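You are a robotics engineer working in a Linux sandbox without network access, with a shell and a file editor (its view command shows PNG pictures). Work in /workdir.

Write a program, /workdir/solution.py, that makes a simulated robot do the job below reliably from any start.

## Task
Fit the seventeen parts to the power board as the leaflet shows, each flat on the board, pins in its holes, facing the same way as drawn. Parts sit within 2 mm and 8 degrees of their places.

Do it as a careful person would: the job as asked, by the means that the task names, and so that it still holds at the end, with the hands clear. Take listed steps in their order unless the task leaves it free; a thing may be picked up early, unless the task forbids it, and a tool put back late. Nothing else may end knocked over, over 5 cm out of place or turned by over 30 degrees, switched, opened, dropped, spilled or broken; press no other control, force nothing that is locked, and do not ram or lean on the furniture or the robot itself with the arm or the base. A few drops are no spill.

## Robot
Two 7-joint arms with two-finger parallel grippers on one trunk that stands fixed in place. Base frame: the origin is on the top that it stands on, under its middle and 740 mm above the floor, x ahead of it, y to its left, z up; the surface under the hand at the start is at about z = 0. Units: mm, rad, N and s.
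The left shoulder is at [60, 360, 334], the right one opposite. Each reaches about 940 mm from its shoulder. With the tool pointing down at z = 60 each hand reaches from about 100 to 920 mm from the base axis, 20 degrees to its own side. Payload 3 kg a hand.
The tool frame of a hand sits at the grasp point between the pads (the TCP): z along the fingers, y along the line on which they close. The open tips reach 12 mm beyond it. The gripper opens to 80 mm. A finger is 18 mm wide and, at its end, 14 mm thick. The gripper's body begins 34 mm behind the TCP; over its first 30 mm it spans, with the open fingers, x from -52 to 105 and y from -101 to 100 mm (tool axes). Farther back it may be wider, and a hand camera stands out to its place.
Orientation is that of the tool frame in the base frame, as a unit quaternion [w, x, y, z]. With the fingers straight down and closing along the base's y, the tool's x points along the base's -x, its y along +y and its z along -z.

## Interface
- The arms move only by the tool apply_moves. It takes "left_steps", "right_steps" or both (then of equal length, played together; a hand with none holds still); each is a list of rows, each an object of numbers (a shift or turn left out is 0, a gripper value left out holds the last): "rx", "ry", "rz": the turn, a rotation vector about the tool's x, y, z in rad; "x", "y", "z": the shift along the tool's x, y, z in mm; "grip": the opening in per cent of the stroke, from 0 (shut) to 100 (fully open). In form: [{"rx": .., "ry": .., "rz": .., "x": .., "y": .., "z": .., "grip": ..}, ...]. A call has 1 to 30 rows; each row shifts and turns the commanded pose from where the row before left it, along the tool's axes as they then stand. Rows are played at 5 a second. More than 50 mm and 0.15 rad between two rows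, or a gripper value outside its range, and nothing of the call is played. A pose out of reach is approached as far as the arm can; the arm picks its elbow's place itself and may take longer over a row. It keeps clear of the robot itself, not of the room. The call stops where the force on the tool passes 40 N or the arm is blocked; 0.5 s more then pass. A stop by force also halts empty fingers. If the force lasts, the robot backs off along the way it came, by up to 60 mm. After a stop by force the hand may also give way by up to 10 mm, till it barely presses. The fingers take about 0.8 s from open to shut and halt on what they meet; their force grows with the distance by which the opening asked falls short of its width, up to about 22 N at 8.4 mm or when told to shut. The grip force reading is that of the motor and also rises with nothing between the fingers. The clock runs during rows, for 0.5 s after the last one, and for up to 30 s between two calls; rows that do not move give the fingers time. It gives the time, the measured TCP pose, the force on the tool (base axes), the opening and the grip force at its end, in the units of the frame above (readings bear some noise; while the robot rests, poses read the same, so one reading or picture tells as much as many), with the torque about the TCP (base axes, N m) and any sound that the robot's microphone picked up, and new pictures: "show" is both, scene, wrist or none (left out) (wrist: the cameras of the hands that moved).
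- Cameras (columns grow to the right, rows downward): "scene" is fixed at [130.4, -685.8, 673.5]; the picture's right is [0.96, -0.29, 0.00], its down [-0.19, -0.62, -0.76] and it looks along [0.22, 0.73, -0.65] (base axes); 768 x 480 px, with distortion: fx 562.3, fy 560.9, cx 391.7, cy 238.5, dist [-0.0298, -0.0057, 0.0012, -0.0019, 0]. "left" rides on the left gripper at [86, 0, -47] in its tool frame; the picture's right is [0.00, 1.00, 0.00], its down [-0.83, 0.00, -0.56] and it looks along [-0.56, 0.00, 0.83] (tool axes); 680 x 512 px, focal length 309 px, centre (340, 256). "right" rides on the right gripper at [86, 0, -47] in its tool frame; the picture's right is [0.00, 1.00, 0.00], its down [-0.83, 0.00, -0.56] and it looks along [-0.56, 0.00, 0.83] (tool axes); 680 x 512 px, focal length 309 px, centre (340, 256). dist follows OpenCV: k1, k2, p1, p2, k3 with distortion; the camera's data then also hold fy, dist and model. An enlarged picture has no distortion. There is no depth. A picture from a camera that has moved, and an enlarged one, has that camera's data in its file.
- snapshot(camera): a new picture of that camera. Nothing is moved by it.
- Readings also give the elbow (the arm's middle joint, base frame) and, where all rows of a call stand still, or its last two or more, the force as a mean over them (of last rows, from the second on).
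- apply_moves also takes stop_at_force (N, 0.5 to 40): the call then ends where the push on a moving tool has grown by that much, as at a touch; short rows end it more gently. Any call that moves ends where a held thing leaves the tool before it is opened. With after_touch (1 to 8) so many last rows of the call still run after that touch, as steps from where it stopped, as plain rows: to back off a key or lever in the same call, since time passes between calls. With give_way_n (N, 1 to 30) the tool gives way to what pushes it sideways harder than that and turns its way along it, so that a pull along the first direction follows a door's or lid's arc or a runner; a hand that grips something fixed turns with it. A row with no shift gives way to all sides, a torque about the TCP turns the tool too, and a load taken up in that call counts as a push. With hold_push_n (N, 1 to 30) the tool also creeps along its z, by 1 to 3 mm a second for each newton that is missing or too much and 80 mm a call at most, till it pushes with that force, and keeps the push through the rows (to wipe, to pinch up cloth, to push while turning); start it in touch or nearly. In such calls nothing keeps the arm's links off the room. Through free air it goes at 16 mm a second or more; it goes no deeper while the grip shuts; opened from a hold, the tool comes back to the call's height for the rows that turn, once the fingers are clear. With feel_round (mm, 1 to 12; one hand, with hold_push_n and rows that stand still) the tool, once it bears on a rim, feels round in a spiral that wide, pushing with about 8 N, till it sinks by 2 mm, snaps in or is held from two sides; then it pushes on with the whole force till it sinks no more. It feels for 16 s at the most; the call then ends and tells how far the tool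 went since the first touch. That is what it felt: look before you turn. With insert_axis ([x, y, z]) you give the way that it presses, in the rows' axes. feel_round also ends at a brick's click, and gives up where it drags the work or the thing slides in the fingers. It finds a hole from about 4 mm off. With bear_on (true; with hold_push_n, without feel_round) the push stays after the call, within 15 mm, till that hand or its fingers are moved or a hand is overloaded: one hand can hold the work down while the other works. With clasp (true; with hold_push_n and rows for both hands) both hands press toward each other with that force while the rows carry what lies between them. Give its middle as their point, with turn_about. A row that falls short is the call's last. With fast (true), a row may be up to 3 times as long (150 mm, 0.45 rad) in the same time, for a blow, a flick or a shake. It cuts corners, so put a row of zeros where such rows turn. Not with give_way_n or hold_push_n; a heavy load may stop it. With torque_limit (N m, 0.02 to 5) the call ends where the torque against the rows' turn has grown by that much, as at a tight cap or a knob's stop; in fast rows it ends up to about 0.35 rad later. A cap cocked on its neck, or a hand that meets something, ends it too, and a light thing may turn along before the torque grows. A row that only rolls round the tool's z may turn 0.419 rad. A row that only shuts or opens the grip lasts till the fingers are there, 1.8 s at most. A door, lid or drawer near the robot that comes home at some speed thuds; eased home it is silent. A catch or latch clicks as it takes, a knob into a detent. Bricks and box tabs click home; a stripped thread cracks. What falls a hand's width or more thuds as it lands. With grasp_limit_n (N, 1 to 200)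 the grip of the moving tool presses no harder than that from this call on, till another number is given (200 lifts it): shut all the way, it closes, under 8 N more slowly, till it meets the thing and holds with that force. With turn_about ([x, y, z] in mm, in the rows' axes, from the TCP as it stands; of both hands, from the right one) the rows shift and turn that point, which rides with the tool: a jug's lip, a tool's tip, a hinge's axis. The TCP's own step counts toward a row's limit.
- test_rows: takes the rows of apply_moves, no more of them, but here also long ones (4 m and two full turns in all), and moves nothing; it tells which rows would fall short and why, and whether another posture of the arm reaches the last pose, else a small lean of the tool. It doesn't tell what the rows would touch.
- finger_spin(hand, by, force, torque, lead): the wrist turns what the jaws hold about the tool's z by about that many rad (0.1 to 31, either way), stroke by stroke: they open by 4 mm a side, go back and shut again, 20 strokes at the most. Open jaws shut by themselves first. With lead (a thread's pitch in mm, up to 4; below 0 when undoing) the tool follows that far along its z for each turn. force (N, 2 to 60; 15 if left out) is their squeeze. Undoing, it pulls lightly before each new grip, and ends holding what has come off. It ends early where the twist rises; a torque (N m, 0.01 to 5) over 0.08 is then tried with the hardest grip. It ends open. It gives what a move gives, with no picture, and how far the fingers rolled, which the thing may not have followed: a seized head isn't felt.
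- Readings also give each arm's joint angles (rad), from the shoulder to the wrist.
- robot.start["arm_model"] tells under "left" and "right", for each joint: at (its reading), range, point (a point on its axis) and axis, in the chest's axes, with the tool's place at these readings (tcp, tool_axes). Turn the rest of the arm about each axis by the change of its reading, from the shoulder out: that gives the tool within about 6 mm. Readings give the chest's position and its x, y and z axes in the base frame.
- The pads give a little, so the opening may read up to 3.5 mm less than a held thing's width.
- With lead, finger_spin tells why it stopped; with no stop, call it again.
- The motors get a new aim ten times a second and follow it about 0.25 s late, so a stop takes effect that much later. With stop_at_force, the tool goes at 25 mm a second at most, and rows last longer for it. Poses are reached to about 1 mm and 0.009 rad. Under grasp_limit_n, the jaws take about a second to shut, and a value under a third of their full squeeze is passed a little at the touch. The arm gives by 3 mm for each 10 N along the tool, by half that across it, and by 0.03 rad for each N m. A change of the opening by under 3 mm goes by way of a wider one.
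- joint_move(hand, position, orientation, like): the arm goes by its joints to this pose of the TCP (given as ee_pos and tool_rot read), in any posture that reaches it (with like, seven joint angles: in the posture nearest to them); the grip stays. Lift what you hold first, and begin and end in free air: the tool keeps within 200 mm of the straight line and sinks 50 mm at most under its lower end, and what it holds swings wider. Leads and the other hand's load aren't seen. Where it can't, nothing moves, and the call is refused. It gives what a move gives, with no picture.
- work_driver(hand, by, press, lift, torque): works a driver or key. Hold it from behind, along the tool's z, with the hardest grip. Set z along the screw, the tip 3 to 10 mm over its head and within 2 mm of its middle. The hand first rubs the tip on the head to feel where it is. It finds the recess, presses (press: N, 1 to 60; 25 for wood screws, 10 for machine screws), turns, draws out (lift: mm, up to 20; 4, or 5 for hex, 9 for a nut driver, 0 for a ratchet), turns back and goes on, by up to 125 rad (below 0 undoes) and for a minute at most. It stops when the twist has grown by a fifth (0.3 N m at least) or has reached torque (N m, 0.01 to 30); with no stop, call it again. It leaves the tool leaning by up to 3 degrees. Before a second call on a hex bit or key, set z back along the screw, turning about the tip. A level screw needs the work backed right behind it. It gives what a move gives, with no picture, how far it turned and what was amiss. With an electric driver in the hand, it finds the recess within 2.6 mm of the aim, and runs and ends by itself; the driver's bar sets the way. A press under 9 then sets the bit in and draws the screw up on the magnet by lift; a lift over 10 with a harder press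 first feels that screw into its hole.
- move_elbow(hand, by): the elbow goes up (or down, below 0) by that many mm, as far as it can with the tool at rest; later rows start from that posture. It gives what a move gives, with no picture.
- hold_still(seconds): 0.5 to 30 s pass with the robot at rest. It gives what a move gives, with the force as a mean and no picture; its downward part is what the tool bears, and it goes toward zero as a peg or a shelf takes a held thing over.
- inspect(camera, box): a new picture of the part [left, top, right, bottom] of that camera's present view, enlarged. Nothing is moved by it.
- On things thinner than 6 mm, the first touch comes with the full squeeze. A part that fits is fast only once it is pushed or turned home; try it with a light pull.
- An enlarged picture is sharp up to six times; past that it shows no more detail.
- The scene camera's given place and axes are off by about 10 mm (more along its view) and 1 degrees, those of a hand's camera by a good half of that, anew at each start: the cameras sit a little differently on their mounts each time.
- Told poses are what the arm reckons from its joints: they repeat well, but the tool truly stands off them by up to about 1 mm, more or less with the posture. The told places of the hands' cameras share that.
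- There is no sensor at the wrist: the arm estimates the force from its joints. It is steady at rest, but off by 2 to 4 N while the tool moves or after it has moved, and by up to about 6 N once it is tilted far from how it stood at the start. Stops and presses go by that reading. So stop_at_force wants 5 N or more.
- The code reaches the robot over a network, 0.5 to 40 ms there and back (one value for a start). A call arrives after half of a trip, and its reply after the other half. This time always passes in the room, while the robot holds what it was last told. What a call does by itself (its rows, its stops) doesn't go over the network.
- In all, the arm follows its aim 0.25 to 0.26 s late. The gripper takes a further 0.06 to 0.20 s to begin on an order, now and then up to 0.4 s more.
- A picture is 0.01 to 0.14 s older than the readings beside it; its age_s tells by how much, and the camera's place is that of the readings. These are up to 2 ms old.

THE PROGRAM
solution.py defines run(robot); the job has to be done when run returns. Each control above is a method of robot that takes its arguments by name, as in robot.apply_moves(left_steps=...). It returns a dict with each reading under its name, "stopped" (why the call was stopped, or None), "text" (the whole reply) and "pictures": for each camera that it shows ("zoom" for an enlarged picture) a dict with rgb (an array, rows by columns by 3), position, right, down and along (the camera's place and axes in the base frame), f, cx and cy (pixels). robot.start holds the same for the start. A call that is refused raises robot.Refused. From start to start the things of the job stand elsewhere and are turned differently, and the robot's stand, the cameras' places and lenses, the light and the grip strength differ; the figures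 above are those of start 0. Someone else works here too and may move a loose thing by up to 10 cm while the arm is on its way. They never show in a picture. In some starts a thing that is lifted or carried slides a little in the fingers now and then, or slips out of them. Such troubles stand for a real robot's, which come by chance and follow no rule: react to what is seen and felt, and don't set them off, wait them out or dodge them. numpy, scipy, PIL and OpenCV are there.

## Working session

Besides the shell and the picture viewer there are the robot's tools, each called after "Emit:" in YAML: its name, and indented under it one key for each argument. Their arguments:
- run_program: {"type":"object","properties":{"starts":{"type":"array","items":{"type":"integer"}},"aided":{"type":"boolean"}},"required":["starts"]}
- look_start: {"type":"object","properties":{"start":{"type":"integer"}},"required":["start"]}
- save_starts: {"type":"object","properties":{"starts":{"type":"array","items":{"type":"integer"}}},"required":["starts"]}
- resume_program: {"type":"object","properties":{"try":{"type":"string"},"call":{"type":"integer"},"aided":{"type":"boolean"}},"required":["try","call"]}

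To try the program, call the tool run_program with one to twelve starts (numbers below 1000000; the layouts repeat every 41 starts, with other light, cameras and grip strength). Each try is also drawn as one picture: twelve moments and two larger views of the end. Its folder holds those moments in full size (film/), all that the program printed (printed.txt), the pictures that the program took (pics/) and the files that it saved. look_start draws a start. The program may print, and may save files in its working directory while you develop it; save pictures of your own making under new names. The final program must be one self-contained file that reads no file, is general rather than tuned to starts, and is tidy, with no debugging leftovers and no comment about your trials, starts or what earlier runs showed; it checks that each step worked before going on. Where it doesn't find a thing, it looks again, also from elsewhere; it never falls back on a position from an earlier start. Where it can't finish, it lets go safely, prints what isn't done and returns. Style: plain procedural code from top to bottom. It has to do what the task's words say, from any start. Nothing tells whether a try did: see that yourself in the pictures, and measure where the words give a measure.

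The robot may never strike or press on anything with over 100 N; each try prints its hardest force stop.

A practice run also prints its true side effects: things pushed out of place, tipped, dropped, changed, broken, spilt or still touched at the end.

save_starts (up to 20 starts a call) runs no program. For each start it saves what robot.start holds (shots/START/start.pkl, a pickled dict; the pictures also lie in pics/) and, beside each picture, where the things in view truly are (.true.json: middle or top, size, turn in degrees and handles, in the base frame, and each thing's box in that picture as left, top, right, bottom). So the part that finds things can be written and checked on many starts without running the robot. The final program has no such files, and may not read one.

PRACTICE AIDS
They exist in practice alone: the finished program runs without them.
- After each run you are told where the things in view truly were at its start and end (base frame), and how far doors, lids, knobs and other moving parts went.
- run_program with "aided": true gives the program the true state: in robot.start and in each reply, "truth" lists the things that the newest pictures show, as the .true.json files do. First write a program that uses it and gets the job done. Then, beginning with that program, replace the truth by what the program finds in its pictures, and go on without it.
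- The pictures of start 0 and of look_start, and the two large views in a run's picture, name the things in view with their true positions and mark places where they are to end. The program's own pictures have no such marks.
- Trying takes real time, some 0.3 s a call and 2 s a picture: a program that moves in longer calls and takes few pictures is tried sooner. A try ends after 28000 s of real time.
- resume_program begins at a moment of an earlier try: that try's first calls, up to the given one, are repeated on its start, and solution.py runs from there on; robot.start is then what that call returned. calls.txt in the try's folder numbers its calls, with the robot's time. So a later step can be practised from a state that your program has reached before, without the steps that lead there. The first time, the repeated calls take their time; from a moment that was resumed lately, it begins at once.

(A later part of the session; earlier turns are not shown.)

View /tmp/m.png

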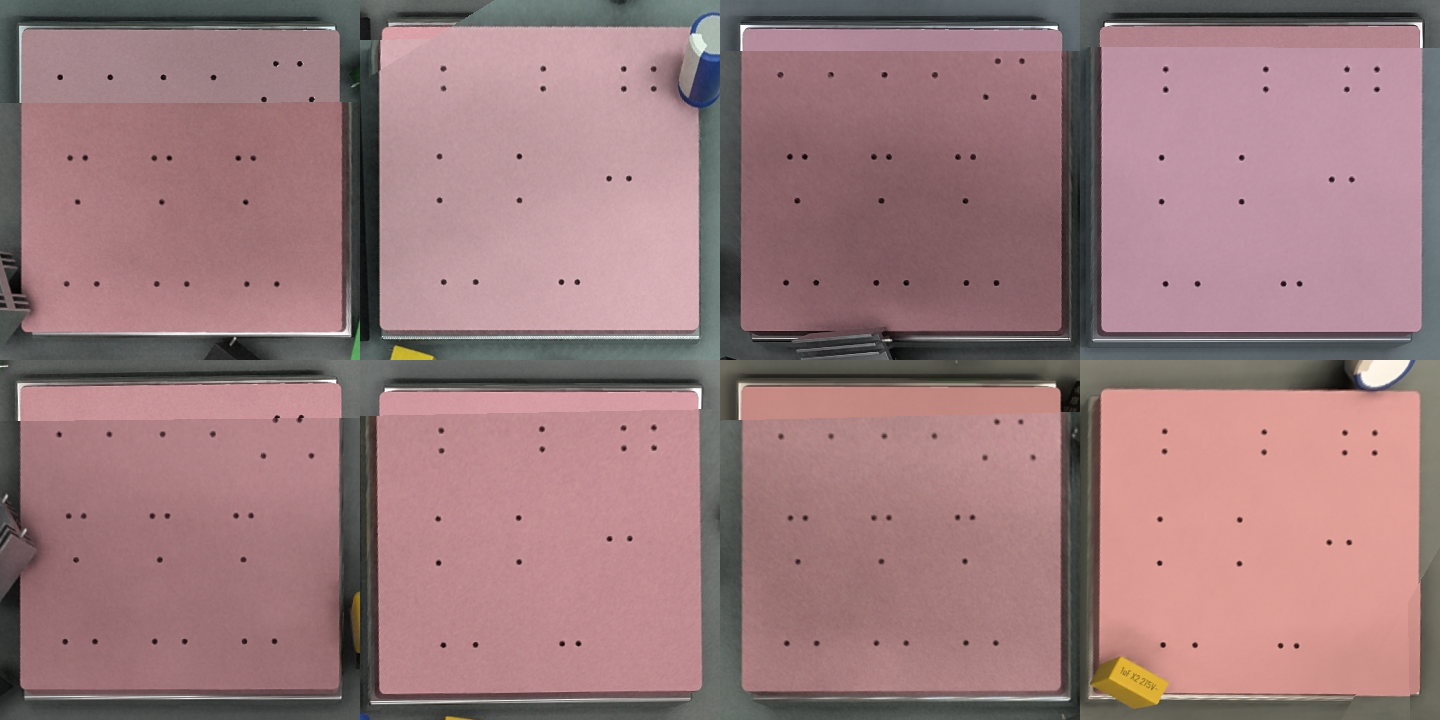

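```bash
cd /workdir; wc -l src/*.py dev/*.py; cat src/00_head.py src/10_geom.py src/20_arm.py
```

```text
    50 src/00_head.py
    89 src/10_geom.py
   260 src/20_arm.py
   157 src/30_models.py
   320 src/40_vision.py
   182 src/50_look.py
   118 src/55_find.py
   188 src/60_plan.py
   223 src/70_handle.py
    35 src/80_run.py
    55 dev/base.py
    15 dev/cal0.py
    29 dev/cal1.py
    66 dev/cal2.py
    77 dev/dbg.py
    52 dev/dims.py
    19 dev/dims2.py
    13 dev/exp.py
    16 dev/kin.py
    52 dev/lib.py
    21 dev/meas.py
    16 dev/mont.py
    23 dev/t1.py
    13 dev/t2.py
    26 dev/t3.py
    20 dev/t4.py
    16 dev/t5.py
    20 dev/t6.py
  2171 total
"""Fits the seventeen parts to the power board in the leaflet's order.

The hand cameras find the board, the foam pads, the leaflet and the parts by matching small solid models to the
pictures. A part that does not stand on its pins is first stood up on a foam pad. It is then lined up over its holes
by sight, pressed home and checked. Lengths are in mm, angles in rad, and a pose is a 4 x 4 matrix in the base frame.
"""
import itertools
from types import SimpleNamespace

import cv2
import numpy as np
from scipy.optimize import least_squares
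from scipy.spatial import ConvexHull
from scipy.spatial.transform import Rotation

DEGREE = np.pi / 180
HANDS = ("left", "right")
SIDE = {"left": 1, "right": -1}

# The leaflet's steps: the kind of part and its place on the board. A fitted part's axes are those of the board.
STEPS = [
    [("buzzer", 58, 0), ("white socket", 95, -29), ("red socket", 95, -58)],
    [("terminal block", -92, -52), ("terminal block", -54, -52), ("terminal block", -16, -52)],
    [("relay", -92, -3), ("relay", -54, -3), ("relay", -16, -3)],
    [("choke", 22, -3), ("film capacitor", 22, -48), ("film capacitor", 54, -48)],
    [("transformer", 22, 46), ("can capacitor", 97, 9), ("can capacitor", 75, 49)],
    [("heat sink", -88, 48), ("heat sink", -34, 48)],
]
PLACES = [place for step in STEPS for place in step]
PINS = {
    "buzzer": [(-5, 0), (5, 0)],
    "white socket": [(-8, 0), (8, 0)],
    "red socket": [(-4, 0), (4, 0)],
    "terminal block": [(-7.5, 0), (7.5, 0)],
    "relay": [(0, -11), (-3.75, 11), (3.75, 11)],
    "choke": [(-7.5, -5), (7.5, -5), (-7.5, 5), (7.5, 5)],
    "film capacitor": [(0, -11), (0, 11)],
    "transformer": [(-12, -9), (12, -9), (-6, 9), (6, 9)],
    "can capacitor": [(0, -5), (0, 5)],
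    "heat sink": [(-12.5, 0), (12.5, 0)],
}
HOLES = np.array([(x + dx, y + dy, 0.0) for kind, x, y in PLACES for dx, dy in PINS[kind]])
PIN_LENGTH = 4.5
BOARD_TOP = 24.0
FOAM_TOP = 18.0

# What the program knows at present: filled in by run().
cell = SimpleNamespace()


# ---------------------------------------------------------------- geometry

def frame(place=(0, 0, 0), turn=(0, 0, 0)):
    """Poses from places and rotation vectors."""
    place, turn = np.broadcast_arrays(np.asarray(place, float), np.asarray(turn, float))
    poses = np.zeros(place.shape[:-1] + (4, 4))
    poses[..., :3, :3] = Rotation.from_rotvec(turn.reshape(-1, 3).copy()).as_matrix().reshape(place.shape + (3,))
    poses[..., :3, 3] = place
    poses[..., 3, 3] = 1
    return poses


def spin(axis, angles):
    """Turns about the x (0), y (1) or z (2) axis."""
    return frame(turn=np.multiply.outer(angles, np.eye(3)[axis]))


def inverse(poses):
    return np.linalg.inv(poses)


def apply(poses, points):
    """The points, given in the axes of each pose, in the outer axes."""
    points = np.asarray(points)
    if points.ndim == 1:
        return poses[..., :3, :3] @ points + poses[..., :3, 3]
    return points @ poses[..., :3, :3].swapaxes(-1, -2) + poses[..., None, :3, 3]


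def length(vectors):
    return np.linalg.norm(vectors, axis=-1)


def unit(vectors):
    return vectors / np.maximum(length(vectors), 1e-9)[..., None]


def turn_of(pose):
    return Rotation.from_matrix(pose[..., :3, :3]).as_rotvec()


def apart(first, second):
    """The distance and the angle between poses."""
    trace = (first[..., :3, :3] * second[..., :3, :3]).sum((-1, -2))
    return length(first[..., :3, 3] - second[..., :3, 3]), np.arccos(np.clip((trace - 1) / 2, -1, 1))


def grid(*values):
    """Every combination of the given values, one in a row."""
    return np.array(list(itertools.product(*values)), float)


def box(xs, ys, zs, pose=np.eye(4), margin=0.0):
    """A box that spans the given ranges in the axes of the pose and is rounded outward by the margin."""
    spans = np.array([xs, ys, zs], float)
    return pose @ frame(spans.mean(1)), np.abs(spans[:, 1] - spans[:, 0]) / 2, margin


def stacked(boxes):
    return [np.array(column) for column in zip(*boxes)]


def point_gaps(points, boxes):
    """The distance from each point to each box."""
    poses, halves, margins = stacked(boxes)
    into = inverse(poses)[:, :3].reshape(-1, 4)
    local = (points @ into[:, :3].T + into[:, 3]).reshape(points.shape[:-1] + (-1, 3))
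    return length(np.maximum(np.abs(local) - halves, 0)) - margins


def box_gaps(poses, riders, boxes, far=30.0):
    """For each pose, the least gap between the boxes that ride with it and each of the fixed boxes."""
    own, own_halves, own_margins = stacked(riders)
    fixed, halves, margins = stacked(boxes)
    moved = poses[:, None] @ own
    rough = point_gaps(moved[..., :3, 3], boxes) - (length(own_halves) + own_margins)[:, None]
    at, rider, other = np.nonzero(rough < far)
    relative = inverse(fixed)[other] @ moved[at, rider]
    turned = relative[:, :3, :3].swapaxes(1, 2)
    plain = np.broadcast_to(np.eye(3), turned.shape)
    crossed = unit(np.cross(plain[:, :, None], turned[:, None]).reshape(-1, 9, 3) + 1e-7)
    axes = np.concatenate([plain, turned, crossed], 1)
    spans = np.abs(axes) @ halves[other, :, None] + np.abs(axes @ relative[:, :3, :3]) @ own_halves[rider, :, None]
    parted = (np.abs(axes @ relative[:, :3, 3:]) - spans).max((1, 2), initial=-np.inf)
    gaps = np.full((len(poses), len(boxes)), far)
    np.minimum.at(gaps, (at, other), parted - margins[other] - own_margins[rider])
    return gaps


# ---------------------------------------------------------------- the arms

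# For each joint, its place in the axes of the link before it and the axis that it turns about.
CHAIN = [((0, 0, 0), 2), ((0, 0, 0), 1), ((0, 0, 316), 2), ((82.5, 0, 0), 1), ((-82.5, 0, 384), 2), ((0, 0, 0), 1),
         ((-88, 0, 207.1), 2)]
JOINT_LOW = np.array([-2.862, -1.728, -2.862, 0.105, -2.862, -0.576, -3.648])
JOINT_HIGH = np.array([2.862, 1.728, 2.862, 3.037, 2.862, 3.124, 2.077])
PARKED = np.array([-0.7, -0.6, 0.0, 2.1, 0.0, 1.64, -0.7])
POSTURES = np.array([[0.0, -0.2, 0.0, 2.3, 0.0, 1.0, 0.0], [-0.85, -1.0, 1.5, 2.6, 1.2, 1.2, 0.0],
                     [0.85, -1.0, -1.5, 2.6, -1.2, 1.2, 0.0]])
# Balls round the arm: the link, the place in its axes and the radius.
ARM_BALLS = np.array([(2, 0, 0, -45, 68), (3, 0, 55, 0, 62), (3, 0, -55, 0, 62), (3, -60, 0, 60, 75),
                      (4, 0, 0, -260, 62), (4, 0, 0, -190, 65), (4, 0, 60, -120, 50), (4, 0, 85, -55, 45),
                      (4, 0, 75, 0, 58), (4, 0, 0, 0, 58), (5, -88, 0, -25, 56), (5, -88, 0, 35, 50)], float)
FINGERS_DOWN = np.diag([-1.0, 1.0, -1.0, 1.0])
CAMERA_MOUNT = frame((86, 0, -48), Rotation.from_euler("xyz", (-34.2, 0, 90), degrees=True).as_rotvec())
FULL_OPENING = 80.0
PAD_HALF_WIDTH, PAD_BACK, PAD_TIP = 9.0, -7.0, 12.0


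def joint_senses(hand):
    return np.array([-SIDE[hand] if axis == 2 else 1 for _, axis in CHAIN])


def links(hand, joints):
    """The poses of the seven links; the last one is the tool's."""
    angles = np.asarray(joints, float) * joint_senses(hand)
    pose, poses = frame((60, 360 * SIDE[hand], 334)), []
    for index, (place, axis) in enumerate(CHAIN):
        one, two = (axis + 1) % 3, (axis + 2) % 3
        step = np.zeros(angles.shape[:-1] + (4, 4))
        step[..., one, one] = step[..., two, two] = np.cos(angles[..., index])
        step[..., two, one] = np.sin(angles[..., index])
        step[..., one, two] = -step[..., two, one]
        step[..., axis, axis] = step[..., 3, 3] = 1
        step[..., :3, 3] = place
        pose = pose @ step
        poses.append(pose)
    return np.stack(poses, -3)


def joint_room(joints):
    return np.minimum(joints - JOINT_LOW, JOINT_HIGH - joints)


def solve_joints(hand, goals, joints, rounds=24):
    """Joint angles for the tool poses, found from the given ones and kept off their limits, and which are good."""
    joints = np.array(np.broadcast_to(joints, (len(goals), 7)), float)
    middle = (JOINT_LOW + JOINT_HIGH) / 2
    for left in range(rounds, 0, -1):
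        poses = links(hand, joints)
        tip = poses[:, 6]
        axes = np.stack([poses[:, i, :3, axis] for i, (_, axis) in enumerate(CHAIN)], 1) * joint_senses(hand)[:, None]
        rates = np.concatenate([np.cross(axes, tip[:, None, :3, 3] - poses[:, :, :3, 3]) / 300, axes], 2)
        error = np.hstack([(goals - tip)[:, :3, 3] / 300, turn_of(goals[:, :3, :3] @ tip[:, :3, :3].swapaxes(1, 2))])
        nearness = np.maximum(0.45 - joint_room(joints), 0)
        ease = np.sign(middle - joints) * nearness * (left > 4)
        wanted = error - np.einsum("nji,nj->ni", rates, ease)
        normal = rates.swapaxes(1, 2) @ rates + 0.002 * np.eye(6)
        change = ease + (rates @ np.linalg.solve(normal, wanted[..., None]))[..., 0]
        joints += change / np.maximum(np.abs(change).max(1, keepdims=True) / 0.5, 1)
        joints = (joints - middle + np.pi) % (2 * np.pi) - np.pi + middle
    return joints, (length(error) < 0.004) & (joint_room(joints).min(1) > 0.07)


def first_guesses(hand, goals, before):
    """For each tool pose, the joint angles before it and those with the elbow up, swung in and swung out."""
    offset = goals[:, :2, 3] - (60, 360 * SIDE[hand])
    guesses = np.repeat(POSTURES[None], len(goals), 0)
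    guesses[..., 0] -= SIDE[hand] * np.arctan2(offset[:, 1], offset[:, 0])[:, None]
    rest = inverse(links(hand, guesses)[..., 6, :, :]) @ goals[:, None]
    guesses[..., 6] = -SIDE[hand] * np.arctan2(rest[..., 1, 0] - rest[..., 0, 1], rest[..., 0, 0] + rest[..., 1, 1])
    return np.concatenate([np.broadcast_to(before, (len(goals), 1, 7)), guesses], 1)


def finger_boxes(opening, width=None):
    """Boxes round both fingers in the tool's axes, over their way from the opening to the width."""
    outer, inner = opening / 2, (opening if width is None else width) / 2
    boxes = []
    for side in spin(2, [0, np.pi]):
        slant = side @ frame((0, outer + 12.8, -14.7), (36 * DEGREE, 0, 0))
        boxes += [box((-PAD_HALF_WIDTH, PAD_HALF_WIDTH), (inner, outer + 14.3), (PAD_BACK, PAD_TIP), side),
                  box((-10, 10), (-6, 6), (-12, 8), slant, 0.5),
                  box((-11, 11), (outer + 10.5, outer + 25.5), (-35, -22), side, 1.0)]
    return boxes


def hand_boxes(opening, width=None):
    """Boxes round the fingers, the gripper's body and the camera in the tool's axes."""
    stalk = frame((91.5, 0, -66.5), (0, -34 * DEGREE, 0))
    return finger_boxes(opening, width) + [
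        box((-18, 18), (-103, 103), (-62, -35.5), margin=4.0), box((-30, 30), (-103, 103), (-105, -55), margin=5.0),
        box((-52, -30), (-16, 16), (-82, -44.5), margin=2.5), box((-75, 12), (-12.5, 12.5), (-12, 12), stalk, 2.5),
        box((-25, 25), (-25, 75), (-140, -120), margin=25.0)]


def arm_gaps(hand, joints, boxes):
    """The least gap between the arm's links and the boxes, for each set of joint angles."""
    poses = links(hand, joints)[:, ARM_BALLS[:, 0].astype(int)]
    centres = (poses[..., :3, :3] @ ARM_BALLS[:, 1:4, None])[..., 0] + poses[..., :3, 3]
    return (point_gaps(centres, boxes).min(-1) - ARM_BALLS[:, 4]).min(-1)


def furniture():
    """Boxes round the table, the wall behind it, the stand between the arms and the arms' own feet."""
    boxes = [box((-400, 1200), (-1500, 1500), (-100, 0)), box((cell.wall, 1200), (-1500, 1500), (0, 2000)),
             box((-30, 30), (-30, 30), (0, 28), margin=22.0), box((-110, 73), (-27, 27), (90, 108), margin=3.0),
             box((-15, 15), (-15, 15), (0, 1500), margin=12.0)]
    for hand in HANDS:
        foot = frame((60, 360 * SIDE[hand], 0))
        boxes += [box((-80, 0), (-4, 4), (0, 40), foot, 74.0), box((-150, -20), (-95, 95), (0, 25), foot),
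                  box((0, 0), (0, 0), (0, 334), foot, 66.0), box((0, 0), (0, 0), (300, 350), foot, 128.0)]
    return boxes


def all_but(part):
    return [thing for thing in cell.fixtures + cell.parts if thing is not part]


def obstacles(part=None):
    """Boxes round all that is known to be there, but for the given part."""
    return furniture() + cell.unknown + [(thing.pose @ pose, half, margin + thing.doubt)
                                         for thing in all_but(part) for pose, half, margin in BOUNDS[thing.kind]]


def postures(hand, goals, boxes, before=None):
    """For each tool pose, the best joint angles that keep the arm clear, and their cost; infinite where none do."""
    before = joints_of(hand) if before is None else before
    guesses = first_guesses(hand, goals, before)
    joints, good = solve_joints(hand, np.repeat(goals, guesses.shape[1], 0), guesses.reshape(-1, 7))
    good &= arm_gaps(hand, joints, boxes) > 12
    costs = (0.5 * np.abs(joints - before).max(1) + 0.6 * np.abs(joints[:, 4])
             + 25 * (np.maximum(0.35 - joint_room(joints), 0) ** 2).sum(1) + 4 * np.maximum(1.0 - joints[:, 3], 0))
    costs = np.where(good & (joints[:, 3] > 0.65), costs, np.inf).reshape(len(goals), -1)
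    return joints.reshape(guesses.shape)[np.arange(len(goals)), costs.argmin(1)], costs.min(1)


# ---------------------------------------------------------------- moving

def tool(hand):
    """The tool's pose as it was last read."""
    w, x, y, z = cell.reading[hand + "_tool_rot"]
    return frame(cell.reading[hand + "_ee_pos"], Rotation.from_quat((x, y, z, w)).as_rotvec())


def joints_of(hand):
    return np.array(cell.reading[hand + "_joint angles"], float)


def width_of(hand):
    return cell.reading[hand + "_grip_width"]


def settle(hand, goal):
    """Notes what the arm is now aiming at, and tells whether it got to the goal."""
    distance, angle = apart(tool(hand), goal)
    arrived = not cell.reading["stopped"] and distance < 4 and angle < 0.04
    cell.aim[hand] = goal if arrived else tool(hand)
    return arrived


def rows_between(start, goal, step):
    turn, shift = turn_of(inverse(start) @ goal), goal[:3, 3] - start[:3, 3]
    count = int(min(np.ceil(max(length(shift) / step, length(turn) / 0.12, 1)), 30))
    rows = []
    for index in range(count):
        axes = (start @ frame(turn=turn * index / count))[:3, :3]
        rows.append(dict(zip(("x", "y", "z", "rx", "ry", "rz"), (np.r_[shift @ axes, turn] / count).tolist())))
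    return rows


def slide(hand, goal, step=35.0, **options):
    """Moves the tool in a straight line, and tells whether it got there."""
    cell.reading = cell.robot.apply_moves(**{hand + "_steps": rows_between(cell.aim[hand], goal, step)}, **options)
    return settle(hand, goal)


def set_grip(hand, opening):
    row = {"grip": float(np.clip(100 * opening / FULL_OPENING, 0, 100))}
    cell.reading = cell.robot.apply_moves(**{hand + "_steps": [row]})
    settle(hand, cell.aim[hand])


def way_gap(hand, start, end, riders, boxes):
    """How far the hand and the arm keep off the boxes between two postures, beyond what they need."""
    share = np.linspace(0, 1, int(np.abs(end - start).max() / 0.07) + 6)
    joints = start + share[:, None] * (end - start)
    gaps = np.minimum(box_gaps(links(hand, joints)[:, 6], riders, boxes).min(1), arm_gaps(hand, joints, boxes) + 8)
    swing = np.abs(end - start).max()
    needed = np.minimum(np.minimum(gaps[0] + 15 * swing * share, gaps[-1] + 15 * swing * (1 - share)) - 2, 16)
    return (gaps - needed).min()


def find_way(hand, end):
    """Postures to pass, so that the hand and what it holds get to the end without touching anything."""
    start, load = joints_of(hand), cell.load[hand]
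    boxes, riders = obstacles(load), hand_boxes(width_of(hand))
    if load is not None:
        riders += [(load.in_hand @ pose, half, 4.0) for pose, half, _ in BOUNDS[load.kind]]
    ends = np.array([start, end] * 2)
    raised = frame([(0, 0, 70)] * 2 + [(0, 0, 200)] * 2) @ links(hand, ends)[:, 6]
    lifted, good = solve_joints(hand, raised, ends)
    headings = [np.clip(posture[0] + 0.6 * posture[2], -1.2, 0.9) for posture in (start, end)] + [0.0]
    high = [np.r_[heading, -0.45, 0, 2.15, 0, 1.45, roll] for heading in headings for roll in (start[6], end[6])]
    nodes = [start, end, *lifted[good], *high]
    routes = [(0, *via, 1) for count in range(5) for via in itertools.permutations(range(2, len(nodes)), count)]
    times = np.abs(np.array(nodes)[:, None] - nodes).max(2) + 0.5
    clear = {}
    for route in sorted(routes, key=lambda route: sum(times[leg] for leg in zip(route, route[1:]))):
        legs = list(zip(route, route[1:]))
        for leg in legs:
            if leg not in clear and all(clear.get(other, True) for other in legs):
                clear[leg] = way_gap(hand, nodes[leg[0]], nodes[leg[1]], riders, boxes) > 0
        if all(clear.get(leg) for leg in legs):
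            return [nodes[index] for index in route[1:]]
    return None


def swing_to(hand, end):
    """Goes straight to a posture by the joints, in stages where the tool would stray far from a straight line."""
    share = np.linspace(0, 1, 9)[:, None]
    joints = joints_of(hand) + share * (end - joints_of(hand))
    poses = links(hand, joints)[:, 6]
    path = poses[:, :3, 3]
    strays = length(path - path[0] - share * (path[-1] - path[0])).max() > 160
    if strays or path[:, 2].min() < min(path[0, 2], path[-1, 2]) - 35:
        return swing_to(hand, joints[4]) and swing_to(hand, end)
    x, y, z, w = Rotation.from_matrix(poses[-1, :3, :3]).as_quat().tolist()
    try:
        cell.reading = cell.robot.joint_move(hand=hand, position=path[-1].tolist(), orientation=[w, x, y, z],
                                             like=end.tolist())
    except cell.robot.Refused:
        return False
    return settle(hand, poses[-1])


def travel(hand, end):
    """Takes the arm to a posture through free air, and tells whether it got there."""
    way = find_way(hand, end)
    return way is not None and all(swing_to(hand, posture) for posture in way)


def park(hand):
    return apart(tool(hand), links(hand, PARKED)[6])[0] < 10 or travel(hand, PARKED)


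def go(hand, end):
    """Takes the other arm out of the way and this one to a posture."""
    return park(HANDS[1 - HANDS.index(hand)]) and travel(hand, end)


def draw_back(hand):
    """Lifts the hand over all that stands on the table and brings it in toward its shoulder."""
    goal = cell.aim[hand].copy()
    goal[2, 3] = max(goal[2, 3], 430)
    slide(hand, goal)
    outward = np.r_[goal[:2, 3] - (60, 360 * SIDE[hand]), 0]
    slide(hand, frame(unit(outward) * 400 - outward) @ goal)
```

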